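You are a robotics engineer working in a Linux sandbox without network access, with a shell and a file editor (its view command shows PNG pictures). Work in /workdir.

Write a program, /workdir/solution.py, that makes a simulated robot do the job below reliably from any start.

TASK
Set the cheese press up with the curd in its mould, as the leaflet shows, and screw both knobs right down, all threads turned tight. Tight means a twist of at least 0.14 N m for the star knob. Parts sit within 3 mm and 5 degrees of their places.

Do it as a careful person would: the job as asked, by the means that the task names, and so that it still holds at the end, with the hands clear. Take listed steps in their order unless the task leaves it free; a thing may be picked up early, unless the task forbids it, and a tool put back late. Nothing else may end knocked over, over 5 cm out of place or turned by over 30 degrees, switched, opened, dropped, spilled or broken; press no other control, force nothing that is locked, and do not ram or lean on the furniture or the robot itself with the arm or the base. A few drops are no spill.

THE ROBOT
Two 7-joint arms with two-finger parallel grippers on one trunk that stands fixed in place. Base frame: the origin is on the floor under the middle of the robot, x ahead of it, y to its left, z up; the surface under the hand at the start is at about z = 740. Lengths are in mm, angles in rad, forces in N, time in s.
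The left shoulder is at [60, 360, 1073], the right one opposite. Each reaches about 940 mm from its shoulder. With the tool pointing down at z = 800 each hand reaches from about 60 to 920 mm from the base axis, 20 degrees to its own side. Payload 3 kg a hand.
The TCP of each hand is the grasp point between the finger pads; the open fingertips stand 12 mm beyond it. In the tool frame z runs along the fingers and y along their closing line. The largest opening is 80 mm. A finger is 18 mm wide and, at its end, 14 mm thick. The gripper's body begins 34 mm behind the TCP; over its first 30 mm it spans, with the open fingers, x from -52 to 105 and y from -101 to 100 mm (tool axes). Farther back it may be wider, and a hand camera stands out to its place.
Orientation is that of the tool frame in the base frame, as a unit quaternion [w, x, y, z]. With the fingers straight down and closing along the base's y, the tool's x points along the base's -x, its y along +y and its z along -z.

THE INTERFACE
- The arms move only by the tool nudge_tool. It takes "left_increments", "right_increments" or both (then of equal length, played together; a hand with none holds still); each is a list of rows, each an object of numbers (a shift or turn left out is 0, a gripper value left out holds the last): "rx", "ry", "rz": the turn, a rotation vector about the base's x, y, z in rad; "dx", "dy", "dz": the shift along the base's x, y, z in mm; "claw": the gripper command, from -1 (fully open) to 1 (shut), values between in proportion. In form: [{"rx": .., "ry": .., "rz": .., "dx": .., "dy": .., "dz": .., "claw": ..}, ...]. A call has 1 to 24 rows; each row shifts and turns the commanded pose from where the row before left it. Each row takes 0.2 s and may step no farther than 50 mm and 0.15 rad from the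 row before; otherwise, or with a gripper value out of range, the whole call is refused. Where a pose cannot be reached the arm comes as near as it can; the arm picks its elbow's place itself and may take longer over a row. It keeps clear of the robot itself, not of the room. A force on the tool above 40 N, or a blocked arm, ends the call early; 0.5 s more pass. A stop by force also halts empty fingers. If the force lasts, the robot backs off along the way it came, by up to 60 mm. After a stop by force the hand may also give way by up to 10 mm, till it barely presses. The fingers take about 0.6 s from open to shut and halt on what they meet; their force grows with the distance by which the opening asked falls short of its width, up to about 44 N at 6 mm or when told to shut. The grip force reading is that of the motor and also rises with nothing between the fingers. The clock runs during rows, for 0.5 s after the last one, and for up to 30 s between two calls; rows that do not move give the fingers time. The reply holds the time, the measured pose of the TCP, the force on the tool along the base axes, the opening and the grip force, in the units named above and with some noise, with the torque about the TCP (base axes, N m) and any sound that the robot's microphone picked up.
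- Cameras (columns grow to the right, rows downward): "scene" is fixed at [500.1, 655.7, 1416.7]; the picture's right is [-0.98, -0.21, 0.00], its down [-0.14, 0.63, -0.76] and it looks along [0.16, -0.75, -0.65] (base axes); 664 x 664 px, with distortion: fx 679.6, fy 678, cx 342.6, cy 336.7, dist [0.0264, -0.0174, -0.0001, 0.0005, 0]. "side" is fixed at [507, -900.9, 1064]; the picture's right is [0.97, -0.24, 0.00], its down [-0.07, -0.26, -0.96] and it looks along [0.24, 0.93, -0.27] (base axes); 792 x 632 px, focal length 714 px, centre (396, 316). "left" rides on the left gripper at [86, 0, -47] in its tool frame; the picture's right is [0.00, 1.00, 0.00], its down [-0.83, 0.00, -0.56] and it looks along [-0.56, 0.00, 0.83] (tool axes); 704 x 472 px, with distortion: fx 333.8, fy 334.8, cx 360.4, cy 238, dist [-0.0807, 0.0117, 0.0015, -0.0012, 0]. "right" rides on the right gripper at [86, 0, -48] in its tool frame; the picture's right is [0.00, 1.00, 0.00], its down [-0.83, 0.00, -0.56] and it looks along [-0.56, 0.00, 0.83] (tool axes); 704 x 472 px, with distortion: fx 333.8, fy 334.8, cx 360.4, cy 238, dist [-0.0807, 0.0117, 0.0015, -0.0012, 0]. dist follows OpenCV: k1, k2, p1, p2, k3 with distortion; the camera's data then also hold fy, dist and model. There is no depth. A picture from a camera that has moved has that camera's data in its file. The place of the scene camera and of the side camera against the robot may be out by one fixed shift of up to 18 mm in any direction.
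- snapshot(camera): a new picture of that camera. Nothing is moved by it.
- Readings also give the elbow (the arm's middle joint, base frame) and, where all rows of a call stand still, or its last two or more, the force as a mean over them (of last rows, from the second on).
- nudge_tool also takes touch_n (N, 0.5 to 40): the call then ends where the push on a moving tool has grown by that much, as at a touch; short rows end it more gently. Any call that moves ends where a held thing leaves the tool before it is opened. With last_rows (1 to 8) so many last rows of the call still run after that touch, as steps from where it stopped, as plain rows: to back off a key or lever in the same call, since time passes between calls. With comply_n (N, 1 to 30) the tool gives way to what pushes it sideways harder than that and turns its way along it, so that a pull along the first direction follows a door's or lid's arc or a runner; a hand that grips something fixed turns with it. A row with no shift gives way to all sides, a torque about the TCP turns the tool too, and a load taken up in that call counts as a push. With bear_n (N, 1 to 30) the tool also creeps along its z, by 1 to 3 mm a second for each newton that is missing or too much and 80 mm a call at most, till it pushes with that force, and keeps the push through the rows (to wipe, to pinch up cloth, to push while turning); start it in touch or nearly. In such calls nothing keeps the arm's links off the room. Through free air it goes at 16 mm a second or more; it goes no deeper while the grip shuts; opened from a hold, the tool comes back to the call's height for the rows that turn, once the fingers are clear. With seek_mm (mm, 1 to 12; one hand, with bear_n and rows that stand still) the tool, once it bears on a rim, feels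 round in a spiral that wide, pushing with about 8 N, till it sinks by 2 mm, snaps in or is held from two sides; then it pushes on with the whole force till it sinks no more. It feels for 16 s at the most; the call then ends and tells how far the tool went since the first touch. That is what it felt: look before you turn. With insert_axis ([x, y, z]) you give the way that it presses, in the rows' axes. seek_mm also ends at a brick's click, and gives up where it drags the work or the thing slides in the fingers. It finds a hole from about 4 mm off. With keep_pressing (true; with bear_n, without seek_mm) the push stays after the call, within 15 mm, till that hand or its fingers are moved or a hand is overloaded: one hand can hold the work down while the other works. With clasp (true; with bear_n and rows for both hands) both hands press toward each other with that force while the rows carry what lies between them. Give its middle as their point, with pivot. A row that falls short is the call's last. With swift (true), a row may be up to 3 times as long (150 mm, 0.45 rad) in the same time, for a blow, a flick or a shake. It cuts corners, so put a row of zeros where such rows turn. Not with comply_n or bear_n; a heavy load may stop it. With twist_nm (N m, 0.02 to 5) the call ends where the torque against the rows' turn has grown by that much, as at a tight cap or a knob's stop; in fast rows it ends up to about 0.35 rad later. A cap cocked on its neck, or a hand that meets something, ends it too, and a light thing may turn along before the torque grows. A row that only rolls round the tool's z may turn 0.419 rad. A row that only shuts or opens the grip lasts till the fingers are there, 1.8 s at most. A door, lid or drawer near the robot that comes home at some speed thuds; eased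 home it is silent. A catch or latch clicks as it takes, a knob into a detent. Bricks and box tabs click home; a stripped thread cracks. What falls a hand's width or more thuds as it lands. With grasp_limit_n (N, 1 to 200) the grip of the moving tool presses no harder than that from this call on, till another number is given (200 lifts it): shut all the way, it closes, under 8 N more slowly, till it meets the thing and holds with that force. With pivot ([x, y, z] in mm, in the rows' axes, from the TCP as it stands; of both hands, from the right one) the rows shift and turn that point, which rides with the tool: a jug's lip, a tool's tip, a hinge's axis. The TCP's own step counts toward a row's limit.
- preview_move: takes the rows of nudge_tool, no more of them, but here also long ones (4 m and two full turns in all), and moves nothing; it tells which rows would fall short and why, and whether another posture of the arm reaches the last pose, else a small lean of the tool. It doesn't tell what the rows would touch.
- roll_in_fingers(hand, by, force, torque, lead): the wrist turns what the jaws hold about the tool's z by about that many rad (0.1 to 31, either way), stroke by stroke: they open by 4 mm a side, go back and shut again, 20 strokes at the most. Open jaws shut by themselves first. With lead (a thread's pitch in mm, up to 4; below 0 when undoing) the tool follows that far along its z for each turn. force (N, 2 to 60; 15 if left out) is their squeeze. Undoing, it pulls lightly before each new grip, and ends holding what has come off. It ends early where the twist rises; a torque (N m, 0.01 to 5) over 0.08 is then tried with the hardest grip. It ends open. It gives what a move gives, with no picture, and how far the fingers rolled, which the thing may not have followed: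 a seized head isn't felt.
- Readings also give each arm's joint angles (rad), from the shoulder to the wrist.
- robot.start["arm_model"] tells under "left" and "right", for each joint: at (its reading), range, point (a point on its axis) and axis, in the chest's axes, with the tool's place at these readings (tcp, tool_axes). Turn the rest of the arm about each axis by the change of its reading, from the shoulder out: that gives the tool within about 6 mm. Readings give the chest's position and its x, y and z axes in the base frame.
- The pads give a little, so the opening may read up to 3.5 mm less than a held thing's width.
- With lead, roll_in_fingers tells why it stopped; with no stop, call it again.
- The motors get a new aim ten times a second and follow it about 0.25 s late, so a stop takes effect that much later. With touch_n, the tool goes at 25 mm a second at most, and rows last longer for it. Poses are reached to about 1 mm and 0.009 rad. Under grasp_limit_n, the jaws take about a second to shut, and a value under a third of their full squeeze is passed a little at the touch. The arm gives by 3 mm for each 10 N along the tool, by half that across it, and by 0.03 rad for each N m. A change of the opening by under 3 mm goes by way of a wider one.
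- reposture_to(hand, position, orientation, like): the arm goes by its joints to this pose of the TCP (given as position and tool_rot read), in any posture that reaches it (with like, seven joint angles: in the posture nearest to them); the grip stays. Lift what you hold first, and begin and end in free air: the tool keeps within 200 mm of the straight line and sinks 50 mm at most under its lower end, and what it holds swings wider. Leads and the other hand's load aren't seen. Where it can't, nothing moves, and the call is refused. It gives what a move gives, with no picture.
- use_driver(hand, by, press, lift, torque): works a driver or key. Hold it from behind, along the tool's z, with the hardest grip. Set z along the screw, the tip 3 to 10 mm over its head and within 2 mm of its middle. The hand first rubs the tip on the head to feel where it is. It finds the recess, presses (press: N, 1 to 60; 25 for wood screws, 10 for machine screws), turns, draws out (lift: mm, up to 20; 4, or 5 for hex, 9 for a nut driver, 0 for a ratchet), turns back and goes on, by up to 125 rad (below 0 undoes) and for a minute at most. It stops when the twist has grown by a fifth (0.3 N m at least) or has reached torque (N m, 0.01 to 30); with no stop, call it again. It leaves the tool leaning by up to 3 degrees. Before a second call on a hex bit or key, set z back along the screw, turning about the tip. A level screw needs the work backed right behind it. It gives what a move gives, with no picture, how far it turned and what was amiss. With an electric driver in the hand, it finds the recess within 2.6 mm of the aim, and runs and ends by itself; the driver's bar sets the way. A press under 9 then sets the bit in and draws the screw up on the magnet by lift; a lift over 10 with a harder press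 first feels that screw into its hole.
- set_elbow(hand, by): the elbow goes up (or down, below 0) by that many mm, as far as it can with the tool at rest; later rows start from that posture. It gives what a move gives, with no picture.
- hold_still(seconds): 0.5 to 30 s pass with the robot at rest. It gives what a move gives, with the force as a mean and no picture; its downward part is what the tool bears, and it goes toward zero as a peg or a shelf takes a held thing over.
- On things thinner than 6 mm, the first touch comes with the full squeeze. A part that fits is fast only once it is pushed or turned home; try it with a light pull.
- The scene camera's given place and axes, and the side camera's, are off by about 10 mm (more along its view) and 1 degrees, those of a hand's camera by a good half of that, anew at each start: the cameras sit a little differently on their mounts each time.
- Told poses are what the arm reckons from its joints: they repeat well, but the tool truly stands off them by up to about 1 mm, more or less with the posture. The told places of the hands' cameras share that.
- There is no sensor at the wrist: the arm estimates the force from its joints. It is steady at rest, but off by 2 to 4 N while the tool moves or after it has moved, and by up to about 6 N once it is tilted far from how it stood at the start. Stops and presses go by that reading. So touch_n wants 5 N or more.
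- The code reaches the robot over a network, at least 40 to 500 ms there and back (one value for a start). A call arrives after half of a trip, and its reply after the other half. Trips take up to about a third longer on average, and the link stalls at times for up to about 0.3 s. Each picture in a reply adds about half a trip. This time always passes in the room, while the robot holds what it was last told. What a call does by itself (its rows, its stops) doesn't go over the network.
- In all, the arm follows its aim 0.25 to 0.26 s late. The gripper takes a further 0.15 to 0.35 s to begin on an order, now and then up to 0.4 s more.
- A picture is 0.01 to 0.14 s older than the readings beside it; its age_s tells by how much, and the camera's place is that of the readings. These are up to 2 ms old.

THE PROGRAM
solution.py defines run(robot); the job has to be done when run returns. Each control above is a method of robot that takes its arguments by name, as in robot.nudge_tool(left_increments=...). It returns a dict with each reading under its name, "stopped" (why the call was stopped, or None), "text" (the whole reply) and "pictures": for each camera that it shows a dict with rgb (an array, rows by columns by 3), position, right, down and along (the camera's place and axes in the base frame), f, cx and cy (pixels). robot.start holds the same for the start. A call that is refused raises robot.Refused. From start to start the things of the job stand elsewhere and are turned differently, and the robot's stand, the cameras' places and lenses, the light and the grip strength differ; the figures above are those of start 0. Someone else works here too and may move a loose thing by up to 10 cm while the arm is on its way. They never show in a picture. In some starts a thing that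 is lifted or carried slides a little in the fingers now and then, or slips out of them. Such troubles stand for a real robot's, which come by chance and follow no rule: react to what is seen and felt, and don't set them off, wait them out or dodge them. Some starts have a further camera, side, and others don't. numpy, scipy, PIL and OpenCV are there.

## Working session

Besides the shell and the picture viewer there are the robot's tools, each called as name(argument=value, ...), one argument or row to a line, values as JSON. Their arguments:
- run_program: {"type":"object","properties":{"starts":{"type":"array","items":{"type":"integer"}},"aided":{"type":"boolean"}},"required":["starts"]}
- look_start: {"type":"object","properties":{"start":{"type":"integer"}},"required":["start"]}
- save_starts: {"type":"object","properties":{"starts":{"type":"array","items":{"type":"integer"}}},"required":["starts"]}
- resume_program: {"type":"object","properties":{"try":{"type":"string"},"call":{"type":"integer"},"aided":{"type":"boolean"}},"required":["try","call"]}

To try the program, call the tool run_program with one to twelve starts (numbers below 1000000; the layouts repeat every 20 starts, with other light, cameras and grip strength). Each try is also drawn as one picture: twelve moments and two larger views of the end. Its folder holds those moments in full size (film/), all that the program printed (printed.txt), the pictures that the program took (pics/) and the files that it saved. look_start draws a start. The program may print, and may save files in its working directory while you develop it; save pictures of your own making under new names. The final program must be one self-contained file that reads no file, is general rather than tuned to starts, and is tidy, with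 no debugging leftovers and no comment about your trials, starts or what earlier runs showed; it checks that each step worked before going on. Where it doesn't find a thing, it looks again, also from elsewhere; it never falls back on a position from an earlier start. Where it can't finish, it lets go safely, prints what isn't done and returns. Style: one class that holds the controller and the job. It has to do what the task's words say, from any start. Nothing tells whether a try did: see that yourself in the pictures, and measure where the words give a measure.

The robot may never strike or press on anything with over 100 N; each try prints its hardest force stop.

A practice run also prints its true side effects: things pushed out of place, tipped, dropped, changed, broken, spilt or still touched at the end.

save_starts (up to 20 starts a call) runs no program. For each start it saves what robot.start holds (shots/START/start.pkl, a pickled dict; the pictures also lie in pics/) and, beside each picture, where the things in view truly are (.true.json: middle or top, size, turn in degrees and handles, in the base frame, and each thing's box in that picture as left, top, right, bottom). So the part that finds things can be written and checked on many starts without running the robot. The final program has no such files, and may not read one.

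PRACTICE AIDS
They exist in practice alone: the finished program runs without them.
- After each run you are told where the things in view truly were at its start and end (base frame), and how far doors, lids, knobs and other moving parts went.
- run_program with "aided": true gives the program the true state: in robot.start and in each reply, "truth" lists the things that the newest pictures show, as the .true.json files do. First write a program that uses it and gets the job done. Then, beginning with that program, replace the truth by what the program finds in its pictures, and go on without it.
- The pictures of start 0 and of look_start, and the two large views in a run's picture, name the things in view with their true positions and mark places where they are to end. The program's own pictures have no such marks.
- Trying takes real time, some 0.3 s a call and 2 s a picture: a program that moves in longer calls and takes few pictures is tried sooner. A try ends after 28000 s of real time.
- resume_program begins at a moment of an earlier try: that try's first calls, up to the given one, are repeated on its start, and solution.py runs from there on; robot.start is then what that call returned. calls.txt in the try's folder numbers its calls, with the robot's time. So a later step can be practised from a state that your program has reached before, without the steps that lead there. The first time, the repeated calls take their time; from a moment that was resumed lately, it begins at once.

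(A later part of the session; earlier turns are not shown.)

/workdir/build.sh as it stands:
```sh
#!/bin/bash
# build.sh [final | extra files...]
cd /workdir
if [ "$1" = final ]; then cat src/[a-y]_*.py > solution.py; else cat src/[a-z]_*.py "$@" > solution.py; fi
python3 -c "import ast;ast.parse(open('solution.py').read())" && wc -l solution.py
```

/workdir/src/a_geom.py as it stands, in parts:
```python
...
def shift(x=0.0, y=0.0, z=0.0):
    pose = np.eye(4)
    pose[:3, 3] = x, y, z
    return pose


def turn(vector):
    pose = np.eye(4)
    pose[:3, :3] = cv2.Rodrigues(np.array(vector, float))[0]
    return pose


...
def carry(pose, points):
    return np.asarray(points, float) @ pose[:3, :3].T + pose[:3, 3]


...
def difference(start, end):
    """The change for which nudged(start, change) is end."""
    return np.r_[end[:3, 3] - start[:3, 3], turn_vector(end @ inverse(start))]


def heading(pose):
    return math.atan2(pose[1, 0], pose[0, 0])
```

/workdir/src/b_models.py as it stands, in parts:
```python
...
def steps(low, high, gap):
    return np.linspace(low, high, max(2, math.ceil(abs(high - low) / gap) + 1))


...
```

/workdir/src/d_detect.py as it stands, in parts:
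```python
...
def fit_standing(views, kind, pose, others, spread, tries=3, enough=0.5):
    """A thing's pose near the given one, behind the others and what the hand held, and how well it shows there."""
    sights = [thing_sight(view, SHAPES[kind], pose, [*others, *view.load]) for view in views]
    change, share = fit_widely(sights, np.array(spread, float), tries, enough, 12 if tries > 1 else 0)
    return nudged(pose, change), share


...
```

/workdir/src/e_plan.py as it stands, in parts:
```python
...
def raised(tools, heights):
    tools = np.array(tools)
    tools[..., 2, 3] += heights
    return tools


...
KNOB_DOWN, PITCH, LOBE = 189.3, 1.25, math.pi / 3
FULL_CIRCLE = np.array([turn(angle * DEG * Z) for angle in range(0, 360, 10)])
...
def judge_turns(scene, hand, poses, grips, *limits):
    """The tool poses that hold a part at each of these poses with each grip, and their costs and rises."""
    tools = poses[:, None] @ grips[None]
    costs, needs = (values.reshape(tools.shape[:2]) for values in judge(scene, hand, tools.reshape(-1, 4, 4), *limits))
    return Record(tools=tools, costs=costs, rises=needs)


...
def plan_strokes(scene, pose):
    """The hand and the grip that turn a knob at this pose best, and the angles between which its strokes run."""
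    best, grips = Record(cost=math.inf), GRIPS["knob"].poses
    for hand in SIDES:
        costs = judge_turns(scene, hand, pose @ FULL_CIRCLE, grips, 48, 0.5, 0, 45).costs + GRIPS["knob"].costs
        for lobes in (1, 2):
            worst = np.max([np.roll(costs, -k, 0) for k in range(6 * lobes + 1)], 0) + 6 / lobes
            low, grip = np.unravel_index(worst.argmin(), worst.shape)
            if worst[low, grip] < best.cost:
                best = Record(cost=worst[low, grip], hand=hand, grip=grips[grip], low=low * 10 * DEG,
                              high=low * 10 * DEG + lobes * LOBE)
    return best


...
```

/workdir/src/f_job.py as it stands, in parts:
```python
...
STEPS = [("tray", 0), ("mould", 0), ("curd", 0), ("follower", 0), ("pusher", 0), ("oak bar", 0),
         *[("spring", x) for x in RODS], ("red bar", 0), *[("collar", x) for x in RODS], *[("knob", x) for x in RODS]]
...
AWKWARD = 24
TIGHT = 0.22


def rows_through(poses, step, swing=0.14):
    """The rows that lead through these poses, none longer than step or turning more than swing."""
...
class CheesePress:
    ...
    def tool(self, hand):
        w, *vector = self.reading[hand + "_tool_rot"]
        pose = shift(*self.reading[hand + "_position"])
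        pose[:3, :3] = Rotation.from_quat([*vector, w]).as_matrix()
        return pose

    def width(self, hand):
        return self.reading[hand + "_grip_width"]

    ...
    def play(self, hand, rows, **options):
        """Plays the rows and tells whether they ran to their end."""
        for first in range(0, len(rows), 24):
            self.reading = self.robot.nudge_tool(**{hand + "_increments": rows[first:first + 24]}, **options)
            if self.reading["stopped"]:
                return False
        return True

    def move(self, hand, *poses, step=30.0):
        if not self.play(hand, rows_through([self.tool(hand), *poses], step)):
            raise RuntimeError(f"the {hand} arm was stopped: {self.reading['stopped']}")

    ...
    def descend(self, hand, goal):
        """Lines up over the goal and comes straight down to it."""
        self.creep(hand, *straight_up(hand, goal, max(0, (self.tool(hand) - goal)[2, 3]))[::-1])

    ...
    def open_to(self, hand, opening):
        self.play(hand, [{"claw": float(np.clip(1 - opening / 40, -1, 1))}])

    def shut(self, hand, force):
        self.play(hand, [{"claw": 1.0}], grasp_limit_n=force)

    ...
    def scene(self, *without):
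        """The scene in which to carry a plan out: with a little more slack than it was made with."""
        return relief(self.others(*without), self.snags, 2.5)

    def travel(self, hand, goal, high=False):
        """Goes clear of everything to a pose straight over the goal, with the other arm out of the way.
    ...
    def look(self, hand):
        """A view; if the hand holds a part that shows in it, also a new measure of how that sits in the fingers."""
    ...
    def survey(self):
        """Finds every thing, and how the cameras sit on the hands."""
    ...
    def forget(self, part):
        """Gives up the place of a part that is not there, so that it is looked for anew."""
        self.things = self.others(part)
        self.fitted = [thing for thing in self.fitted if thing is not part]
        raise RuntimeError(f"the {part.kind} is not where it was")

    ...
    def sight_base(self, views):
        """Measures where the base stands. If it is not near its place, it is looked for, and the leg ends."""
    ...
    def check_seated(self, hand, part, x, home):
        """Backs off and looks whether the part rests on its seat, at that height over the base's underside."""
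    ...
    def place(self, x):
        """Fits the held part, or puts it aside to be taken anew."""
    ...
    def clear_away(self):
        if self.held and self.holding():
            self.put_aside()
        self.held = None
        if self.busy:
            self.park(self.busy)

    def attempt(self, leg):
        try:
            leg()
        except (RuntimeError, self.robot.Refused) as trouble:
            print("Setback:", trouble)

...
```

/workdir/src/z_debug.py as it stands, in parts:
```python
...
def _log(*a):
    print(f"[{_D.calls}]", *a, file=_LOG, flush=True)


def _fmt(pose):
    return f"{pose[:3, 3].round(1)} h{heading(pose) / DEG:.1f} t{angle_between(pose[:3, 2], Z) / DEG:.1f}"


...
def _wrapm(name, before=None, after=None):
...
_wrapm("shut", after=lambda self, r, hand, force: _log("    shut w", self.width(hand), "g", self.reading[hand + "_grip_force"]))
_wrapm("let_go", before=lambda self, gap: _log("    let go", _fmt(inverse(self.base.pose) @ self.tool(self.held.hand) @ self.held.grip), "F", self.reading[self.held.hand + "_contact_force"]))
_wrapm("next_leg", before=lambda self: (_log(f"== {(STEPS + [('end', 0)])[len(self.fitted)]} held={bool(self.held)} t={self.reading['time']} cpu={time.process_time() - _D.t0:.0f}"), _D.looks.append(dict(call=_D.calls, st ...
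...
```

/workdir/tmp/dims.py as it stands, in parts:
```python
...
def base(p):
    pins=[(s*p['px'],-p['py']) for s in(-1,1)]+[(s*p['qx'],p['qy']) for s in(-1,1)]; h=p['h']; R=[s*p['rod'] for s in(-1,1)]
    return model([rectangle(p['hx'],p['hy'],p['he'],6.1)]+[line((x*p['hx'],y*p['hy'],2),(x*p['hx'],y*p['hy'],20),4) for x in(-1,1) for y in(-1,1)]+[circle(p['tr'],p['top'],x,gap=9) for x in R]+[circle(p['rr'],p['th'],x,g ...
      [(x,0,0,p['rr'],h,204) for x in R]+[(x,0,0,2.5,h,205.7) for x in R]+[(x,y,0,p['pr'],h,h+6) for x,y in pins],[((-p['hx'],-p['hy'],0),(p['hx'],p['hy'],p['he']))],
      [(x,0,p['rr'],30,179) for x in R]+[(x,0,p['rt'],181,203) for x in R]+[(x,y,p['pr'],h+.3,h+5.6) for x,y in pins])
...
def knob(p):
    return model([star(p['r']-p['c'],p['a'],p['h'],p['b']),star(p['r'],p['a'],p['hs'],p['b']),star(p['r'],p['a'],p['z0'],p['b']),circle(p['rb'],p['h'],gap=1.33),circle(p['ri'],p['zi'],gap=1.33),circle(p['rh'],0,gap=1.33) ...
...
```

```bash
cd /workdir && grep -n "screw_down" -A70 runs/011_start47/log.txt | cut -c1-200 | head -110
```

```text
318:[522]   screw_down
319-[528]     fit_standing knob n1 0.75 [ 0.11  0.03 -0.21][-0.  -0.1 -0.1]
320-[530]     shut w 34.6 g 14.4
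321-[531]       stroke 20 [784.0, 133.3, 952.1] F [3.3, -0.3, -1.0] T [-0.22, -0.05, 0.13] w 34.6
322-[535]     shut w 34.6 g 14.4
323-[536]       stroke 23 [784.0, 133.5, 951.5] F [2.3, -0.3, -0.4] T [-0.18, -0.04, 0.08] w 34.6
324-[540]     shut w 34.6 g 14.1
325-[541]       stroke 23 [784.1, 133.2, 951.1] F [1.0, 1.2, -2.0] T [-0.18, 0.01, 0.03] w 34.6
326-[545]     shut w 34.6 g 14.5
327-[546]       stroke 23 [784.1, 133.7, 949.6] F [2.3, 4.5, -2.0] T [-0.23, -0.01, -0.02] w 34.6
328-[550]     shut w 34.6 g 14.4
329-[551]       stroke 23 [783.8, 133.2, 949.6] F [3.3, -1.0, -1.7] T [0.0, -0.2, -0.02] w 34.6
330-[555]     shut w 34.6 g 14.4
331-[556]       stroke 23 [784.0, 133.1, 948.9] F [1.2, 2.4, -1.9] T [-0.23, 0.05, 0.07] w 34.6
332-[560]     shut w 34.6 g 14.3
333-[561]       stroke 23 [784.2, 133.4, 948.3] F [-0.7, 2.2, -1.0] T [-0.3, -0.22, 0.02] w 34.6
334-[565]     shut w 34.6 g 15.3
335-[566]       stroke 23 [784.0, 133.6, 947.5] F [0.4, 0.7, -2.8] T [-0.22, -0.01, 0.03] w 34.6
336-[570]     shut w 34.6 g 13.2
337-[571]       stroke 23 [783.6, 133.2, 947.2] F [0.2, 1.8, -4.1] T [-0.07, -0.02, -0.03] w 34.6
338-[575]     shut w 34.6 g 14.1
339-[576]       stroke 23 [784.1, 133.6, 946.4] F [0.7, 1.2, -1.8] T [-0.13, -0.01, 0.08] w 34.6
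340-[580]     shut w 34.6 g 14.0
341-[581]       stroke 23 [783.9, 133.8, 946.1] F [-0.3, 0.8, -1.6] T [-0.13, -0.17, 0.07] w 34.6
342-[585]     shut w 34.6 g 14.9
343-[586]       stroke 23 [783.9, 133.5, 946.2] F [-3.0, 1.4, -1.4] T [-0.14, 0.06, 0.06] w 34.6
344-[590]     shut w 34.6 g 13.6
345-[591]       stroke 23 [783.6, 133.3, 947.2] F [-1.7, 1.8, -0.3] T [-0.06, -0.11, 0.01] w 34.2
346-[591]   ! nudge_tool stopped in row 7 (left hand): the torque grew by the amount asked; the commanded pose is now the measured one [] [783.6, 133.3, 947.2] F [-1.7, 1.8, -0.3] w 34.2
347-[594]     shut w 34.2 g 14.0
348-[595]       stroke 18 [784.4, 133.8, 947.4] F [-0.4, 0.5, -2.2] T [-0.24, 0.01, -0.03] w 34.6
349-[595]   ! nudge_tool stopped in row 3 (left hand): the torque grew by the amount asked; the commanded pose is now the measured one [] [784.4, 133.8, 947.4] F [-0.4, 0.5, -2.2] w 34.6
350-[596]   check_seated
351-[599]     fit_standing knob n1 0.79 [ 1.01  0.01 -1.9 ][  0.1   0.1 -27. ]
352-[599] == ('knob', 80.0) held=False t=1126.3 cpu=82
353-[599]     plan_move knob right cost 1.1 lean 18 open 54 spot None
354-[608]     sure knob [ 563.8 -363.3  739.8] h-23.2 t0.0 0.72 0.37 True
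355-[608]     fit_standing knob n1 0.72 [-0.  0. -0.][ 0. -0. -0.]
356-[611]     sure knob [ 563.9 -363.2  739.6] h-23.3 t0.0 0.75 0.36 True
357-[611]     fit_standing knob n1 0.77 [ 0.  0. -0.][-0.  0. -0.]
358-[613]     shut w 34.2 g 29.7
359-[616]     fit_held knob 0.83 [-0.35 -0.14 -0.14][ 0.5 -0.2  0.1]
360-[616] == ('knob', 80.0) held=True t=1153.7 cpu=83
361-[617]   insert
362-[621]   reposture right [ 0.11  0.87  0.52  1.13 -0.53  0.95 -2.8 ] -> [ 0.41  0.8   0.04  1.15 -0.09  0.89 -2.98] want [ 0.43  0.8   0.    1.16 -0.06  0.88 -2.99] dt 1.7 [0.44 0.19 0.15]
363-[623]     fit_held knob 0.81 [ 0.02 -0.05 -0.03][ 0.1 -0.1  0. ]
364-[623]     fit_standing base n1 0.83 [0.74 0.92 0.84][0.2 0.1 0.2]
365-[623]     fit_rod_tops 0.60 [ 0.39 -0.66 -0.26][0. 0. 0.]
366-[626]     fit_held knob 0.80 [0.02 0.02 0.04][-0.1  0.1 -0. ]
367-[626]     fit_standing base n2 0.82 [-0.52  0.62  0.14][ 0.2  0.1 -0.1]
368-[626]     fit_rod_tops 0.52 [ 0.47 -0.72 -0.4 ][0. 0. 0.]
369-[629]     let go [ 80.4  -0.4 196.8] h-80.1 t0.2 F [-1.3, 0.0, 0.4]
370-[630]   check_seated
371-[633]     fit_standing knob n1 0.78 [-0.52 -0.2  -1.4 ][ 0.4  0.  -0.2]
372-[633] == ('end', 0) held=False t=1182.7 cpu=85
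373:[633]   screw_down
374-[639]     fit_standing knob n1 0.70 [0.53 0.21 0.24][-0.2 -0.1  0. ]
375-[641]     shut w 34.6 g 14.5
376-[642]       stroke 14 [807.1, -24.8, 954.7] F [2.1, 1.6, 0.9] T [0.03, 0.18, -0.04] w 34.6
377-[645]     shut w 34.6 g 14.0
378-[646]       stroke 15 [806.9, -24.7, 954.3] F [-3.9, 1.2, 1.3] T [-0.34, -0.05, -0.02] w 34.6
379-[649]     shut w 34.6 g 14.9
380-[650]       stroke 15 [807.0, -25.1, 954.3] F [-3.7, 2.1, 2.7] T [-0.19, -0.4, 0.01] w 34.6
381-[653]     shut w 34.6 g 13.8
382-[654]       stroke 15 [806.7, -24.8, 954.5] F [-0.8, -1.1, 4.0] T [0.02, 0.13, -0.05] w 34.6
383-[657]     shut w 34.6 g 14.3
384-[658]       stroke 15 [806.5, -24.8, 953.6] F [-5.4, -0.2, 3.0] T [-0.12, 0.01, 0.08] w 34.6
385-[661]     shut w 34.6 g 14.2
386-[662]       stroke 15 [807.9, -25.4, 952.0] F [-3.8, 1.1, 2.0] T [-0.04, -0.14, 0.08] w 34.6
387-[665]     shut w 34.6 g 14.0
388-[666]       stroke 15 [807.2, -25.1, 951.9] F [-3.6, -1.1, 0.8] T [-0.14, -0.14, 0.07] w 34.6
389-[669]     shut w 34.6 g 14.3
390-[670]       stroke 15 [807.6, -25.3, 953.0] F [2.2, 1.6, 3.2] T [-0.22, 0.0, -0.02] w 34.6
391-[673]     shut w 34.6 g 14.2
392-[674]       stroke 15 [806.5, -24.5, 951.8] F [-7.2, 0.8, 1.0] T [-0.23, -0.15, -0.06] w 34.6
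393-[677]     shut w 34.6 g 14.5
394-[678]       stroke 15 [807.3, -24.9, 951.0] F [-1.8, 0.0, 2.9] T [-0.12, 0.09, -0.08] w 34.6
395-[681]     shut w 34.6 g 15.1
396-[682]       stroke 15 [807.1, -24.9, 950.6] F [-4.6, -1.6, 1.9] T [-0.04, -0.05, 0.05] w 34.6
397-[685]     shut w 34.6 g 14.2
398-[686]       stroke 15 [806.9, -24.9, 950.7] F [1.7, -0.7, 1.9] T [-0.07, 0.0, -0.01] w 34.6
399-[689]     shut w 34.6 g 14.8
400-[690]       stroke 15 [806.7, -24.8, 949.9] F [-2.5, -1.3, 2.3] T [0.15, -0.05, 0.08] w 34.6
401-[693]     shut w 34.6 g 14.2
402-[694]       stroke 15 [807.4, -25.0, 949.6] F [-0.3, -3.0, 4.2] T [0.03, 0.02, 0.12] w 34.6
403-[697]     shut w 34.2 g 14.4
404-[698]       stroke 15 [806.7, -24.5, 950.0] F [-6.2, -1.1, 3.9] T [-0.26, 0.12, -0.04] w 34.2
405-[701]     shut w 34.2 g 14.5
406-[702]       stroke 15 [807.2, -25.2, 947.7] F [-5.6, -1.6, 1.6] T [-0.15, -0.21, -0.03] w 34.2
407-[705]     shut w 34.2 g 14.4
408-[706]       stroke 15 [808.2, -25.7, 949.8] F [-1.7, 1.8, 5.4] T [-0.21, -0.09, -0.11] w 34.2
409-[709]     shut w 34.2 g 13.5
410-[710]       stroke 15 [807.3, -25.3, 948.6] F [-1.1, -2.5, 0.7] T [-0.03, -0.02, 0.24] w 34.2
411-[713]     shut w 34.2 g 13.9
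412-[714]       stroke 16 [807.8, -23.8, 949.0] F [0.5, 2.2, 0.6] T [-0.07, -0.14, -0.18] w 34.6
413-[714]   ! nudge_tool stopped in row 6 (right hand): the torque grew by the amount asked; the commanded pose is now the measured one [] [807.8, -23.8, 949.0] F [0.5, 2.2, 0.6] w 34.6
414-[717]     shut w 34.6 g 14.1
415-[718]       stroke 11 [807.7, -24.6, 949.4] F [-0.2, 1.2, 0.8] T [-0.09, -0.08, -0.05] w 34.2
416-[718]   ! nudge_tool stopped in row 5 (right hand): the torque grew by the amount asked; the commanded pose is now the measured one [] [807.7, -24.6, 949.4] F [-0.2, 1.2, 0.8] w 34.2
417-[719]   check_seated
418-[722]     fit_standing knob n1 0.71 [-0.61 -1.18 -1.12][-0.   0.1 -8.5]
419-[725] PRINT The press is set up and both knobs are tight.
420-[725] end t 1419.1 cpu 85.789428386
```

```bash
cd /workdir && ls runs/012_start46 runs/011_start47 | head -40; sed -n 100,120p runs/012_start46/calls.txt | cut -c1-250
```

```text
runs/011_start47:
bare.png
calls.txt
film
film.png
log.txt
looks.pkl
pics
printed.txt
solution.py

runs/012_start46:
bare.png
calls.txt
film
film.png
log.txt
looks.pkl
pics
printed.txt
solution.py
100 200.2 s nudge_tool
101 202.3 s nudge_tool
102 206.6 s nudge_tool
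103 209.2 s nudge_tool
104 213.0 s nudge_tool
105 214.8 s nudge_tool
106 219.0 s nudge_tool
107 220.7 s nudge_tool
108 224.6 s nudge_tool
109 226.2 s nudge_tool
110 230.5 s nudge_tool
111 233.1 s nudge_tool
112 237.1 s nudge_tool
113 239.4 s nudge_tool
114 243.6 s nudge_tool
115 246.0 s nudge_tool
116 248.4 s nudge_tool
117 250.2 s nudge_tool
118 252.8 s nudge_tool
119 254.8 s nudge_tool
120 259.2 s nudge_tool
```

```bash
cd /workdir && for s in 40 49; do grep -n "screw_down" -A45 runs/012_start$s/log.txt | cut -c1-150 | grep -v "shut w 34" | head -42; echo; done
```

```text
42:[66]   screw_down
43-[75]     fit_standing knob n1 0.85 [-0.46  0.02  0.34][-0.1 -0.  -0. ]
45-[78]       stroke 9 [602.6, -99.0, 953.4] F [-0.6, 0.3, -1.4] T [-0.24, -0.05, 0.11] w 34.6
47-[82]       stroke 15 [602.6, -99.2, 952.2] F [-2.3, -2.5, -0.6] T [-0.17, 0.08, 0.12] w 34.6
49-[86]       stroke 15 [602.6, -98.8, 952.2] F [0.3, -2.2, -0.5] T [0.06, 0.1, 0.01] w 34.6
51-[90]       stroke 15 [602.6, -99.2, 951.8] F [0.7, -0.7, -1.2] T [-0.15, 0.15, -0.09] w 34.6
53-[94]       stroke 15 [602.3, -99.6, 950.7] F [-2.5, -2.9, -0.8] T [-0.16, -0.07, 0.11] w 34.6
55-[98]       stroke 15 [602.3, -99.6, 951.4] F [0.9, -2.2, 1.0] T [0.15, 0.16, 0.04] w 34.6
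57-[102]       stroke 15 [602.2, -100.1, 950.3] F [-1.1, -4.5, -0.3] T [-0.04, -0.01, 0.01] w 34.6
59-[106]       stroke 15 [602.4, -99.2, 949.9] F [1.9, -1.5, 0.0] T [-0.06, 0.36, 0.0] w 34.6
61-[110]       stroke 16 [602.4, -100.0, 949.8] F [-1.9, -5.2, 0.5] T [0.07, 0.16, 0.15] w 34.6
63-[114]       stroke 15 [602.1, -100.3, 949.4] F [-2.4, -6.4, 3.4] T [0.02, 0.23, -0.02] w 34.6
64-[116]   short left [ 1.98  2.46 -0.12][0.1 0.4 0.1] goal [602.92 -98.86 949.42] stretch [628.41] roll [1.05] q [0.632, 0.625, 0.082, 1.482, -0.052,
66-[118]       stroke 15 [600.9, -101.9, 949.6] F [-4.2, -11.7, 2.4] T [0.22, 0.23, 0.07] w 34.6
67-[120]   short left [ 3.38  6.16 -0.5 ][0.  0.5 0.4] goal [602.92 -98.86 949.  ] stretch [628.36] roll [1.04] q [0.63, 0.623, 0.075, 1.487, -0.045, 
68-[121]     shut w 33.6 g 14.5
69-[122]       stroke 15 [603.1, -99.4, 952.8] F [-2.6, -14.4, 5.2] T [-0.06, 0.15, 0.1] w 33.6
70-[124]   short left [ 3.38  7.46 -4.09][-0.4  0.3  0.4] goal [602.92 -98.86 948.59] stretch [628.3] roll [1.04] q [0.634, 0.618, 0.07, 1.506, -0.037
71-[125]     shut w 33.6 g 14.3
72-[126]       stroke 15 [602.7, -98.6, 950.2] F [-2.7, -15.7, 8.2] T [0.05, 0.13, -0.05] w 33.6
73-[128]   short left [ 3.88  6.56 -3.87][-0.7  0.1  0. ] goal [602.92 -98.86 948.17] stretch [628.25] roll [1.05] q [0.637, 0.618, 0.066, 1.508, -0.0
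74-[129]     shut w 33.7 g 14.8
75-[130]       stroke 16 [603.5, -97.5, 948.0] F [-3.3, -15.5, 7.8] T [0.02, 0.11, 0.02] w 33.6
76-[132]   short left [ 2.28  5.06 -2.45][-0.7 -0.1 -0.4] goal [602.92 -98.86 947.75] stretch [628.2] roll [1.05] q [0.641, 0.614, 0.065, 1.513, -0.03
78-[134]       stroke 15 [605.3, -93.8, 945.1] F [1.5, -9.3, 2.5] T [-0.17, 0.02, 0.07] w 33.6
79-[136]   short left [ 0.58  5.16 -0.54][-0.2  0.1 -0.2] goal [602.92 -98.86 947.34] stretch [628.14] roll [1.05] q [0.644, 0.614, 0.063, 1.508, -0.0
80-[137]     shut w 33.6 g 14.6
81-[138]       stroke 15 [602.1, -98.3, 950.0] F [-1.8, -14.7, 3.2] T [0.13, -0.09, 0.06] w 33.6
82-[140]   short left [ 0.48  5.06 -3.32][-0.6  0.2 -0.1] goal [602.92 -98.86 946.92] stretch [628.09] roll [1.04] q [0.644, 0.614, 0.063, 1.515, -0.0
84-[142]       stroke 15 [600.9, -98.8, 947.1] F [-1.8, -12.8, 6.0] T [-0.04, 0.08, 0.05] w 34.7
85-[144]   short left [ 2.58  4.46 -0.4 ][-0.7 -0.1 -0.2] goal [602.92 -98.86 946.5 ] stretch [628.03] roll [1.04] q [0.646, 0.616, 0.059, 1.508, -0.0
87-[146]       stroke 15 [605.9, -94.2, 946.0] F [2.2, -10.1, 2.9] T [-0.1, -0.16, 0.12] w 33.6
--
127:[196]   screw_down
128-[202]     fit_standing knob n1 0.85 [1.72 2.33 0.22][-0.   0.   2.9]
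130-[205]       stroke 16 [604.3, -96.8, 945.6] F [-0.9, -1.6, -0.8] T [-0.06, 0.03, -0.1] w 34.6
131-[205]   ! nudge_tool stopped in row 14 (left hand): the torque grew by the amount asked; the commanded pose is now the measured one [] [604.3, -96
133-[209]       stroke 11 [604.8, -96.6, 946.4] F [-0.1, -2.8, 0.2] T [0.05, 0.12, 0.04] w 34.6
134-[209]   ! nudge_tool stopped in row 3 (left hand): the torque grew by the amount asked; the commanded pose is now the measured one [] [604.8, -96.
135-[210]   check_seated
136-[213]     fit_standing knob n1 0.86 [ 1.1   1.79 -0.18][-0.1  0.1  1.4]
138-[235] probe 15 16.3 0.07/34.6 0.34/34.6 0.41/34.6 0.32/34.6 0.32/34.4 0.29/34.1 0.17/33.7 0.31/33.6 0.35/34.0 0.29/34.3 0.32/34.6 0.26/34.6 0.18/3

42:[66]   screw_down
43-[72]     fit_standing knob n1 0.81 [-0.15  0.19 -0.07][-0.  -0.1 -0.1]
45-[75]       stroke 15 [718.2, -137.0, 952.3] F [2.3, -2.1, 0.9] T [-0.15, -0.09, 0.1] w 34.6
47-[79]       stroke 15 [718.8, -137.5, 952.1] F [2.7, -2.8, 0.2] T [-0.2, -0.08, -0.06] w 34.6
49-[83]       stroke 15 [718.7, -137.2, 951.0] F [1.6, -4.2, -0.5] T [-0.09, 0.02, -0.03] w 34.6
51-[87]       stroke 15 [719.0, -137.1, 951.0] F [1.4, -3.0, 1.9] T [-0.1, 0.16, -0.01] w 34.6
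53-[91]       stroke 15 [718.7, -137.2, 950.6] F [2.4, -3.7, 1.9] T [-0.33, 0.14, -0.02] w 34.6
55-[95]       stroke 15 [719.1, -138.0, 949.8] F [2.4, -5.4, 1.4] T [-0.3, 0.13, -0.03] w 34.6
56-[97]   short right [-1.37  2.62 -0.88][-0.4  0.3  0.5] goal [ 718.37 -136.42  950.28] stretch [613.12] roll [-1.01] q [0.105, 0.59, 0.279, 1.564, -
58-[99]       stroke 15 [718.7, -139.2, 950.0] F [2.1, -9.7, 1.0] T [-0.2, 0.17, 0.07] w 34.6
59-[101]   short right [-1.47  6.52 -0.47][0.1 0.5 0.2] goal [ 718.37 -136.42  949.87] stretch [613.06] roll [-1.02] q [0.106, 0.595, 0.283, 1.557, -0
60-[102]     shut w 33.8 g 14.2
61-[103]       stroke 16 [718.9, -138.4, 952.5] F [0.8, -15.8, 5.4] T [-0.16, 0.13, 0.03] w 33.8
62-[105]   short right [-2.77 10.32 -2.05][-0.4  0.1  0.4] goal [ 718.37 -136.42  949.45] stretch [613.01] roll [-1.01] q [0.115, 0.595, 0.281, 1.562,
63-[106]     shut w 32.8 g 14.1
64-[107]       stroke 15 [718.7, -125.3, 948.8] F [5.6, 1.2, -2.1] T [-0.14, 0.19, 0.07] w 7.8
65-[107]   ! nudge_tool stopped in row 7 (right hand): the held thing left the tool; the commanded pose is now the measured one [] [718.7, -125.3, 948
66-[110]     shut w 26.8 g 13.6
67-[111]       stroke 10 [721.1, -138.7, 951.6] F [5.4, -0.1, -1.4] T [-0.27, 0.02, -0.03] w 0.0
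68-[111]   ! nudge_tool stopped in row 5 (right hand): the held thing left the tool; the commanded pose is now the measured one [] [721.1, -138.7, 951
69-[112]   check_seated
70-[115]     fit_standing knob n1 0.23 [-0.45 -1.65 -0.99][-0.2  0.3  8.8]
71-[115]     fit_standing knob n1 0.27 [ 0.63 -4.12  0.45][ 1.3 -2.4  6.8]
72-[115]     fit_standing knob n1 0.29 [-1.56  0.39  0.42][-3.6  1.6  0.8]
73-[115]     fit_standing knob n1 0.33 [ 1.47 -3.34 -1.69][  2.6   0.5 -14.7]
74-[115]     fit_standing knob n1 0.24 [ 0.57 -2.02 -3.25][ 1.6  2.4 12.5]
75-[115]     fit_standing knob n1 0.29 [-1.5   3.04  5.28][ 1.1 -2.3 15.7]
76-[118]     fit_standing knob n2 0.20 [-2.1  -0.74 -0.97][ 0.3 -0.2  3.2]
77-[118]     fit_standing knob n2 0.22 [-0.16 -3.19  1.32][ 2.8 -3.9  8.9]
78-[118]     fit_standing knob n2 0.26 [ 2.13 -1.73  2.37][  3.6  -1.2 -11.8]
79-[118]     fit_standing knob n2 0.27 [ 2.49 -2.96 -1.88][  3.3  -0.9 -15.2]
80-[118]     fit_standing knob n2 0.23 [ 1.12 -1.2  -3.15][ 1.3 -4.4  7.1]
81-[118]     fit_standing knob n2 0.26 [ 2.84 -3.56  0.94][ 4.6  1.3 17.5]
82-[118] PRINT Setback: the knob is not where it was
83-[118] == ('knob', 80.0) held=False t=255.9 cpu=30
84-[118]     plan_move knob right cost 1.5 lean -0 open 54 spot None
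85-[124]     sure knob [ 602.7 -375.   741.3] h-29.2 t0.4 0.65 0.31 True
86-[124]     fit_standing knob n1 0.65 [-0.  0.  0.][ 0. -0.  0.]
87-[127]     sure knob [ 602.8 -374.9  741.1] h-29.0 t0.4 0.37 0.16 False
```

```bash
cd /workdir && diff <(sed -n '/def screw_down/,/---- the job/p' runs/011_start47/solution.py) <(sed -n '/def screw_down/,/---- the job/p' runs/012_start46/solution.py); diff <(sed -n '/def play/,/def others/p' runs/011_start47/solution.py) <(sed -n '/def play/,/def others/p' runs/012_start46/solution.py); sed -n '/def screw_down/,/---- the job/p' runs/011_start47/solution.py; grep -n "stroke\|short" runs/011_start49/log.txt | cut -c1-130 | head -50
```

```text
26c26
<             stopped = not self.play(hand, rows_through([self.tool(hand), *stroke[1:]], 20, 0.149), twist_nm=TIGHT)
---
>             stopped = not self.play(hand, rows_through([hold(first), *stroke[1:]], 20, 0.149), twist_nm=TIGHT)
    def screw_down(self, knob, x):
        """Turns a knob down its rod, stroke by stroke, until the twist has stopped it twice at the same place."""
        lowest = self.base.pose @ shift(x, 0, KNOB_DOWN)
        plan = plan_strokes(self.scene(knob), lowest)
        if not np.isfinite(plan.cost):
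            raise RuntimeError("there is no way to turn the knob")
        hand, since_stop = plan.hand, math.inf

        def hold(angle, sink=0.0):
            return shift(*knob.pose[:3, 3] - sink * Z) @ turn((heading(lowest) + angle) * Z) @ plan.grip

        def farthest_back():
            return plan.high + 0.1 - (plan.high + 0.1 + heading(lowest) - heading(knob.pose)) % LOBE

        self.travel(hand, raised(hold(farthest_back()), 40))
        self.open_to(hand, 48)
        self.descend(hand, raised(hold(farthest_back()), 35))
        knob.pose, share = fit_standing([self.look(hand)], "knob", knob.pose, [self.base], [1, 1, 0.7, 0.005, 0.005, 0.15])
        if share < 0.4:
            self.forget(knob)
        self.descend(hand, hold(farthest_back()))
        for _ in range(int(10 * 2 * math.pi / (plan.high - plan.low))):
            first = farthest_back()
            self.shut(hand, 15)
            stroke = [hold(angle, PITCH * (first - angle) / (2 * math.pi) + 0.7) for angle in steps(first, plan.low, 0.14)]
            stopped = not self.play(hand, rows_through([self.tool(hand), *stroke[1:]], 20, 0.149), twist_nm=TIGHT)
            last = plan.low - 1 + (heading(inverse(lowest) @ self.tool(hand) @ inverse(plan.grip)) - plan.low + 1) % (2 * math.pi)
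            knob.pose = knob.pose @ turn((last - first) * Z)
            knob.pose[2, 3] = max(lowest[2, 3], knob.pose[2, 3] - PITCH * (first - last) / (2 * math.pi))
            self.open_to(hand, 48)
            since_stop += first - last
            if stopped and since_stop < 1:
                self.check_seated(hand, knob, x, KNOB_DOWN)
                self.tightened.append(knob)
                return
            since_stop = 0 if stopped else since_stop
            self.move(hand, *[hold(angle) for angle in steps(last, farthest_back(), 0.13)[1:]])
        raise RuntimeError("the knob does not get tight")

    # ---- the job
204:[337]   short left [ -0.2   6.7 -12.5][0.8 0.4 0.5] goal [ 727.3   68.1 1000.7] stretch [652.55] roll [-0.13] q [0.332, 0.639,
220:[363]   short right [-3.37 -1.76 27.46][  0.4  -0.1 -30.3] goal [729.87  67.26 983.44] stretch [798.07] roll [0.99] q [0.291, 
221:[363] PRINT Setback: the right hand did not get through: it fell short
234:[377]   short right [26.49 32.   16.4 ][ 20.4  -2.7 -18.1] goal [ 588.31 -459.9   824.4 ] stretch [462.82] roll [0.] q [1.466,
364:[576]   short right [-0.5 -0.4  2.4][ 0.   0.  -0.1] goal [ 490. -540. 1040.] stretch [416.27] roll [-0.4] q [0.213, -0.253, -
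367:[586]       stroke 17 [729.5, 67.2, 952.1] F [-3.6, -1.5, -1.4] T [0.2, -0.01, 0.08] w 34.6
369:[591]       stroke 23 [729.4, 67.3, 951.5] F [-2.2, -0.6, -0.1] T [0.31, -0.03, -0.21] w 34.6
371:[596]       stroke 23 [729.6, 67.6, 951.3] F [-0.1, 0.5, 1.2] T [-0.01, 0.0, -0.06] w 34.6
373:[601]       stroke 23 [729.5, 67.2, 950.4] F [-2.5, -0.3, -1.9] T [-0.02, 0.03, 0.07] w 34.6
375:[606]       stroke 23 [729.5, 67.6, 949.5] F [-3.4, -0.8, -1.6] T [0.26, -0.02, 0.17] w 34.6
377:[611]       stroke 23 [729.3, 67.1, 949.4] F [-1.6, -1.5, 0.6] T [0.21, 0.03, 0.01] w 34.6
379:[616]       stroke 23 [729.7, 67.6, 948.0] F [-0.2, -1.1, -0.5] T [0.24, 0.16, 0.0] w 34.6
381:[621]       stroke 23 [729.4, 66.9, 948.5] F [-1.3, -1.2, -0.9] T [0.34, 0.28, 0.04] w 34.6
383:[626]       stroke 23 [729.3, 67.4, 946.8] F [0.5, 0.6, -1.5] T [0.04, 0.12, -0.21] w 34.6
385:[631]       stroke 23 [729.6, 67.2, 947.2] F [0.3, 0.2, 0.5] T [0.13, 0.04, 0.18] w 34.6
388:[635]       stroke 18 [729.3, 67.1, 945.9] F [-2.4, -1.2, -1.3] T [0.16, 0.07, 0.12] w 34.6
390:[640]       stroke 23 [729.1, 67.3, 946.6] F [-4.9, 1.9, 2.7] T [0.13, 0.32, -0.05] w 34.6
392:[645]       stroke 23 [729.1, 65.2, 946.0] F [-5.8, 0.1, -1.1] T [0.33, 0.16, 0.09] w 33.5
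393:[648]   short left [3.18 1.84 0.53][ 0.1 -0.1 -0.2] goal [729.82  67.46 946.87] stretch [647.98] roll [1.45] q [0.497, 0.705, 
395:[650]       stroke 23 [731.2, 69.4, 947.9] F [-1.2, -1.6, -0.6] T [0.23, 0.17, -0.05] w 33.5
398:[654]       stroke 22 [729.5, 67.2, 946.1] F [-0.7, 0.5, -1.1] T [0.19, 0.04, 0.05] w 33.8
426:[700]       stroke 18 [701.1, -89.7, 952.3] F [-0.6, 0.4, -1.0] T [-0.21, 0.04, -0.02] w 34.6
428:[705]       stroke 23 [701.2, -89.5, 951.7] F [-5.0, -1.7, 0.8] T [-0.15, -0.07, -0.12] w 34.6
430:[710]       stroke 23 [701.0, -89.7, 951.2] F [-4.4, -2.3, 1.0] T [-0.24, 0.0, -0.08] w 34.6
432:[715]       stroke 23 [701.1, -89.5, 950.5] F [-4.1, -3.0, 0.6] T [-0.2, -0.19, 0.02] w 34.6
434:[720]       stroke 23 [701.0, -89.3, 950.3] F [0.5, 0.9, 3.1] T [-0.16, 0.13, 0.05] w 34.6
436:[725]       stroke 23 [700.8, -89.3, 950.2] F [-1.1, -1.5, 3.0] T [-0.1, -0.02, -0.05] w 34.6
438:[730]       stroke 23 [700.6, -88.8, 949.3] F [-5.3, -3.4, 2.5] T [-0.02, -0.02, -0.13] w 34.6
440:[735]       stroke 23 [701.1, -89.5, 947.4] F [-5.9, -1.7, -1.0] T [-0.05, -0.06, 0.0] w 34.6
442:[740]       stroke 23 [700.9, -89.3, 947.4] F [-1.6, -0.8, -0.7] T [-0.11, 0.08, -0.08] w 34.6
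444:[745]       stroke 23 [701.2, -89.5, 946.8] F [0.1, 0.3, 0.7] T [-0.28, 0.17, 0.09] w 34.6
446:[750]       stroke 23 [701.1, -89.4, 946.1] F [-0.2, 0.2, -0.5] T [-0.16, 0.08, -0.02] w 34.3
448:[755]       stroke 23 [701.1, -89.4, 946.1] F [-1.5, -0.4, -0.1] T [-0.21, 0.05, -0.03] w 34.3
450:[760]       stroke 23 [701.0, -89.4, 946.3] F [-0.1, 0.7, 1.1] T [-0.22, -0.17, -0.01] w 33.5
453:[764]       stroke 17 [701.1, -89.2, 946.5] F [-0.6, 0.5, 0.1] T [-0.11, 0.0, -0.15] w 33.5
```

```bash
cd /workdir && cp -r src tmp/src_0123_2125 && python3 - <<'E'
import re
p='src/f_job.py'; s=open(p).read()
a=s.index('    def screw_down(self, knob, x):'); b=s.index('    # ---- the job\n')
s=s[:a]+'''    def sight_knob(self, view, knob):
        """Measures how a knob stands on its rod, and tells whether it shows there."""
        pose, share = fit_standing([view], "knob", knob.pose, [self.base], [1, 1, 0.4, 0.002, 0.002, 0.15])
        if share > 0.4:
            knob.pose = shift(*pose[:3, 3]) @ turn(heading(pose) * Z)
        return share > 0.4

    def stroke(self, hand, knob, angle):
        """Grips a knob, turns it down by that angle or until it resists, and lets go.
        Gives how far it went and whether it resisted."""
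        start, axis = self.tool(hand), shift(*knob.pose[:3, 3])
        self.shut(hand, KNOB_GRIP)
        tools = [axis @ shift(z=-part * (PITCH / (2 * math.pi) + 0.7 / angle)) @ turn(-part * Z) @ inverse(axis) @ start
                 for part in steps(0, angle, 0.14)]
        gripped = self.width(hand) > 30
        if gripped:
            self.play(hand, rows_through(tools, 20, 0.149), twist_nm=TIGHT)
        resisted, turned = "torque" in (self.reading["stopped"] or ""), -heading(self.tool(hand) @ inverse(start))
        gripped = gripped and self.width(hand) > 30
        self.open_to(hand, 48)
        if not gripped:
            raise RuntimeError("the fingers lost the knob")
        knob.pose = raised(knob.pose, -PITCH * turned / (2 * math.pi)) @ turn(-turned * Z)
        return turned, resisted

    def screw_down(self, knob, x):
        """Turns a knob down its rod, stroke by stroke, until it has resisted twice at the same place."""
        plan = plan_strokes(self.scene(knob), self.base.pose @ shift(x, 0, KNOB_DOWN))
        if not np.isfinite(plan.cost):
            raise RuntimeError("there is no way to turn the knob")
        hand, since_stop = plan.hand, math.inf

        def hold(angle):
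            return shift(*knob.pose[:3, 3]) @ turn(angle * Z) @ plan.grip

        def on_lobes(highest):
            return highest - (highest - heading(knob.pose)) % LOBE

        self.travel(hand, raised(hold(on_lobes(plan.high + 0.1)), 40))
        self.open_to(hand, 48)
        self.descend(hand, raised(hold(on_lobes(plan.high + 0.1)), 35))
        view = self.look(hand)
        self.sight_base([view])
        if not self.sight_knob(view, knob):
            self.forget(knob)
        angle = on_lobes(plan.high + 0.1)
        self.descend(hand, hold(angle))
        for _ in range(int(10 * 2 * math.pi / (plan.high - plan.low))):
            if not self.sight_knob(self.look(hand), knob):
                raise RuntimeError("the knob does not show between the fingers")
            angle = on_lobes(angle + LOBE / 2)
            if np.abs(difference(self.tool(hand), hold(angle)) / (1, 1, 1, 0.02, 0.02, 0.06)).max() > 1:
                self.move(hand, hold(angle))
            turned, resisted = self.stroke(hand, knob, max(angle - plan.low, 0.8))
            if resisted and since_stop + turned < 1:
                self.check_seated(hand, knob, x, KNOB_DOWN)
                self.tightened.append(knob)
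                return
            since_stop = 0 if resisted else since_stop + turned
            way_back = steps(angle - turned, on_lobes(plan.high + 0.1), 0.14)
            self.move(hand, *map(hold, way_back[1:]))
            angle = way_back[-1]
        raise RuntimeError("the knob does not get tight")

'''+s[b:]
s=s.replace("TIGHT = 0.22\n","KNOB_GRIP, TIGHT = 20, 0.22\n")
open(p,'w').write(s)
p='src/e_plan.py'; s=open(p).read()
s=s.replace("costs = judge_turns(scene, hand, pose @ FULL_CIRCLE, grips, 48, 0.5, 0, 45).costs","costs = judge_turns(scene, hand, shift(*pose[:3, 3]) @ FULL_CIRCLE, grips, 48, 0.5, 0, 45).costs")
s=s.replace("and the angles between which its strokes run","and the headings between which its strokes run")
open(p,'w').write(s)
p='src/z_debug.py'; s=open(p).read()
s=s.replace('''_wrapm("let_go",''','''_wrapm("stroke", after=lambda self, r, hand, knob, angle: _log("    stroked", np.round(r, 2), "after open", self.reading[hand + "_position"], self.width(hand), self.reading[hand + "_contact_force"], "knob", _fmt(knob.pose)))
_wrapm("let_go",''')
open(p,'w').write(s)
E
cat > tmp/e6.py <<'E'


def _main(job):
    global RODS
    job.survey()
    x = min(RODS, key=lambda x: carry(job.base.pose, (x, 0, 0))[0] + 0.3 * carry(job.base.pose, (x, 0, 0))[1])
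    if job.reading["left_position"][0] % 2 > 1:
        x = -x
    STEPS[:] = [("knob", x)]
    RODS = (x, x)
    for _ in range(8):
        if job.tightened:
            break
        job.attempt(job.next_leg)
    job.clear_away()
E
./build.sh tmp/e6.py
export OMP_NUM_THREADS=1; (python3 tmp/plan1.py > tmp/plan1.out 2>&1 &)
```

```text
1948 solution.py
```

run_program(
  starts=[40,46,49,43],
)

```text
start 40: the program ran to its end; ended at 426 s after 213 calls; force stops 0; side effects: none; picture: runs/013_start40/film.png
truly, at the start (base frame, mm): cheese press base middle [603.0, -19.0, 843.0], turned 90.0 degrees; whey tray middle [799.0, 290.0, 757.0], turned -92.0 degrees; cheese mould middle [858.0, 148.0, 780.0], turned 25.0 degrees; fresh curd middle [676.0, 321.0, 772.0], turned -92.0 degrees; cheese follower middle [568.0, 177.0, 754.0], turned -90.0 degrees; pusher block middle [797.0, 57.0, 757.0], turned -50.0 degrees; oak pressure bar middle [922.0, -325.0, 755.0], turned -175.0 degrees; red cross bar middle [785.0, -315.0, 754.0], turned -90.0 degrees; press spring middle [836.0, -440.0, 755.0], turned -116.0 degrees; brass collar middle [672.0, -203.0, 752.0], turned -93.0 degrees; press spring middle [565.0, -230.0, 755.0], turned 175.0 degrees; brass collar middle [718.0, -263.0, 752.0], turned 156.0 degrees; star knob middle [570.0, -176.0, 749.0], turned -163.0 degrees; star knob middle [611.0, -274.0, 750.0], turned 174.0 degrees; cheese mould board middle [749.0, 237.0, 744.0], turned -92.0 degrees; press spring board middle [750.0, -315.0, 750.0], turned -90.0 degrees
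truly, at the end (base frame, mm): cheese press base middle [602.0, -19.0, 843.0], turned 90.0 degrees; whey tray middle [799.0, 290.0, 757.0], turned -92.0 degrees; cheese mould middle [858.0, 148.0, 780.0], turned 25.0 degrees; fresh curd middle [676.0, 321.0, 772.0], turned -92.0 degrees; cheese follower middle [568.0, 177.0, 754.0], turned -90.0 degrees; pusher block middle [797.0, 57.0, 757.0], turned -50.0 degrees; oak pressure bar middle [922.0, -325.0, 755.0], turned -175.0 degrees; red cross bar middle [785.0, -315.0, 754.0], turned -90.0 degrees; press spring middle [836.0, -440.0, 755.0], turned -116.0 degrees; brass collar middle [672.0, -203.0, 752.0], turned -93.0 degrees; press spring middle [565.0, -230.0, 755.0], turned 175.0 degrees; brass collar middle [718.0, -263.0, 752.0], turned 156.0 degrees; star knob middle [601.0, -99.0, 939.0], turned -175.0 degrees; star knob middle [611.0, -274.0, 750.0], turned 174.0 degrees; orange t-shirt middle [671.0, 511.0, 751.0], its own corners (two of the hem, then the upper outer ends) [[790.0, 535.0, 753.0], [788.0, 469.0, 749.0], [702.0, 441.0, 749.0], [703.0, 584.0, 751.0]], the middle of its top edge [796.0, 514.0, 748.0], 27% lying open

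start 46: the program ran to its end; ended at 411 s after 212 calls; force stops 0; side effects: none; picture: runs/013_start46/film.png
truly, at the start (base frame, mm): cheese press base middle [765.0, -90.0, 843.0], turned -90.0 degrees; whey tray middle [837.0, 251.0, 757.0], turned 6.0 degrees; cheese mould middle [866.0, 96.0, 778.0], turned -102.0 degrees; fresh curd middle [682.0, 296.0, 772.0], turned -94.0 degrees; cheese follower middle [623.0, -5.0, 754.0], turned -76.0 degrees; pusher block middle [878.0, -136.0, 757.0], turned -143.0 degrees; oak pressure bar middle [917.0, -403.0, 755.0], turned -24.0 degrees; red cross bar middle [747.0, -447.0, 754.0], turned -87.0 degrees; press spring middle [831.0, -497.0, 755.0], turned 178.0 degrees; brass collar middle [591.0, -266.0, 744.0], turned -1.0 degrees; press spring middle [593.0, -346.0, 755.0], turned -176.0 degrees; brass collar middle [648.0, -580.0, 744.0], turned 52.0 degrees; star knob middle [650.0, -266.0, 757.0], turned 84.0 degrees; star knob middle [622.0, -495.0, 749.0], turned 13.0 degrees; press spring board middle [759.0, -342.0, 750.0], turned -91.0 degrees; cheese mould board middle [752.0, 210.0, 744.0], turned -94.0 degrees
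truly, at the end (base frame, mm): cheese press base middle [765.0, -91.0, 843.0], turned -90.0 degrees; whey tray middle [837.0, 251.0, 757.0], turned 6.0 degrees; cheese mould middle [866.0, 96.0, 778.0], turned -102.0 degrees; fresh curd middle [682.0, 296.0, 772.0], turned -94.0 degrees; cheese follower middle [623.0, -5.0, 754.0], turned -76.0 degrees; pusher block middle [878.0, -136.0, 757.0], turned -143.0 degrees; oak pressure bar middle [917.0, -403.0, 755.0], turned -24.0 degrees; red cross bar middle [747.0, -447.0, 754.0], turned -87.0 degrees; press spring middle [831.0, -497.0, 755.0], turned 178.0 degrees; brass collar middle [591.0, -266.0, 744.0], turned -1.0 degrees; press spring middle [593.0, -346.0, 755.0], turned -176.0 degrees; brass collar middle [648.0, -580.0, 744.0], turned 52.0 degrees; star knob middle [764.0, -171.0, 939.0], turned 101.0 degrees; star knob middle [622.0, -495.0, 749.0], turned 13.0 degrees; orange t-shirt middle [671.0, 461.0, 751.0], its own corners (two of the hem, then the upper outer ends) [[790.0, 485.0, 753.0], [788.0, 419.0, 749.0], [702.0, 391.0, 749.0], [703.0, 534.0, 751.0]], the middle of its top edge [796.0, 464.0, 748.0], 27% lying open; press spring board middle [759.0, -342.0, 750.0], turned -91.0 degrees

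start 49: the program ran to its end; ended at 398 s after 195 calls; force stops 0; side effects: none; picture: runs/013_start49/film.png
truly, at the start (base frame, mm): cheese press base middle [696.0, -60.0, 843.0], turned -74.0 degrees; whey tray middle [888.0, 329.0, 755.0], turned -167.0 degrees; cheese mould middle [797.0, 188.0, 780.0], turned 121.0 degrees; fresh curd middle [675.0, 327.0, 772.0], turned -90.0 degrees; cheese follower middle [572.0, 134.0, 754.0], turned -84.0 degrees; pusher block middle [792.0, 103.0, 762.0], turned 115.0 degrees; oak pressure bar middle [831.0, -206.0, 757.0], turned 90.0 degrees; red cross bar middle [785.0, -315.0, 754.0], turned -90.0 degrees; press spring middle [882.0, -181.0, 755.0], turned 58.0 degrees; brass collar middle [819.0, -472.0, 744.0], turned -111.0 degrees; press spring middle [751.0, -324.0, 763.0], turned 78.0 degrees; brass collar middle [565.0, -292.0, 744.0], turned 24.0 degrees; star knob middle [634.0, -302.0, 757.0], turned -69.0 degrees; star knob middle [605.0, -375.0, 750.0], turned -120.0 degrees; press spring board middle [750.0, -315.0, 750.0], turned -90.0 degrees; cheese mould board middle [750.0, 245.0, 744.0], turned -90.0 degrees
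truly, at the end (base frame, mm): cheese press base middle [696.0, -61.0, 843.0], turned -73.0 degrees; whey tray middle [888.0, 329.0, 755.0], turned -167.0 degrees; cheese mould middle [797.0, 188.0, 780.0], turned 121.0 degrees; fresh curd middle [675.0, 327.0, 772.0], turned -90.0 degrees; cheese follower middle [572.0, 134.0, 754.0], turned -84.0 degrees; pusher block middle [792.0, 103.0, 762.0], turned 115.0 degrees; oak pressure bar middle [831.0, -206.0, 757.0], turned 90.0 degrees; red cross bar middle [785.0, -315.0, 754.0], turned -90.0 degrees; press spring middle [882.0, -181.0, 755.0], turned 58.0 degrees; brass collar middle [819.0, -472.0, 744.0], turned -111.0 degrees; press spring middle [751.0, -324.0, 763.0], turned 78.0 degrees; brass collar middle [565.0, -292.0, 744.0], turned 24.0 degrees; star knob middle [719.0, -138.0, 939.0], turned -64.0 degrees; star knob middle [605.0, -375.0, 750.0], turned -120.0 degrees; orange t-shirt middle [670.0, 511.0, 751.0], its own corners (two of the hem, then the upper outer ends) [[790.0, 535.0, 753.0], [788.0, 470.0, 749.0], [702.0, 441.0, 749.0], [703.0, 584.0, 751.0]], the middle of its top edge [795.0, 514.0, 748.0], 27% lying open

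start 43: the program ran to its end; ended at 412 s after 205 calls; force stops 0; side effects: none; picture: runs/013_start43/film.png
truly, at the start (base frame, mm): cheese press base middle [772.0, -96.0, 843.0], turned -89.0 degrees; whey tray middle [898.0, 260.0, 755.0], turned 102.0 degrees; cheese mould middle [766.0, 143.0, 780.0], turned -9.0 degrees; fresh curd middle [568.0, 304.0, 764.0], turned 74.0 degrees; cheese follower middle [587.0, 17.0, 754.0], turned -153.0 degrees; pusher block middle [604.0, 160.0, 762.0], turned -50.0 degrees; oak pressure bar middle [919.0, -434.0, 755.0], turned -147.0 degrees; red cross bar middle [785.0, -367.0, 754.0], turned -90.0 degrees; press spring middle [557.0, -328.0, 755.0], turned 67.0 degrees; brass collar middle [564.0, -281.0, 744.0], turned 110.0 degrees; press spring middle [553.0, -110.0, 755.0], turned 147.0 degrees; brass collar middle [697.0, -521.0, 744.0], turned -107.0 degrees; star knob middle [601.0, -214.0, 749.0], turned -147.0 degrees; star knob middle [635.0, -385.0, 757.0], turned -36.0 degrees; press spring board middle [750.0, -367.0, 750.0], turned -90.0 degrees; cheese mould board middle [746.0, 206.0, 744.0], turned -92.0 degrees
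truly, at the end (base frame, mm): cheese press base middle [769.0, -94.0, 843.0], turned -88.0 degrees; whey tray middle [898.0, 260.0, 755.0], turned 102.0 degrees; cheese mould middle [766.0, 143.0, 780.0], turned -9.0 degrees; fresh curd middle [568.0, 304.0, 764.0], turned 74.0 degrees; cheese follower middle [587.0, 17.0, 754.0], turned -153.0 degrees; pusher block middle [604.0, 160.0, 762.0], turned -50.0 degrees; oak pressure bar middle [919.0, -434.0, 755.0], turned -147.0 degrees; red cross bar middle [785.0, -367.0, 754.0], turned -90.0 degrees; press spring middle [557.0, -328.0, 755.0], turned 67.0 degrees; brass collar middle [564.0, -281.0, 744.0], turned 110.0 degrees; press spring middle [553.0, -110.0, 755.0], turned 147.0 degrees; brass collar middle [697.0, -521.0, 744.0], turned -107.0 degrees; star knob middle [766.0, -14.0, 939.0], turned 22.0 degrees; star knob middle [635.0, -385.0, 757.0], turned -36.0 degrees; orange t-shirt middle [670.0, 461.0, 751.0], its own corners (two of the hem, then the upper outer ends) [[790.0, 485.0, 753.0], [788.0, 420.0, 749.0], [702.0, 391.0, 749.0], [703.0, 534.0, 751.0]], the middle of its top edge [795.0, 464.0, 748.0], 27% lying open; press spring board middle [750.0, -367.0, 750.0], turned -90.0 degrees
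```

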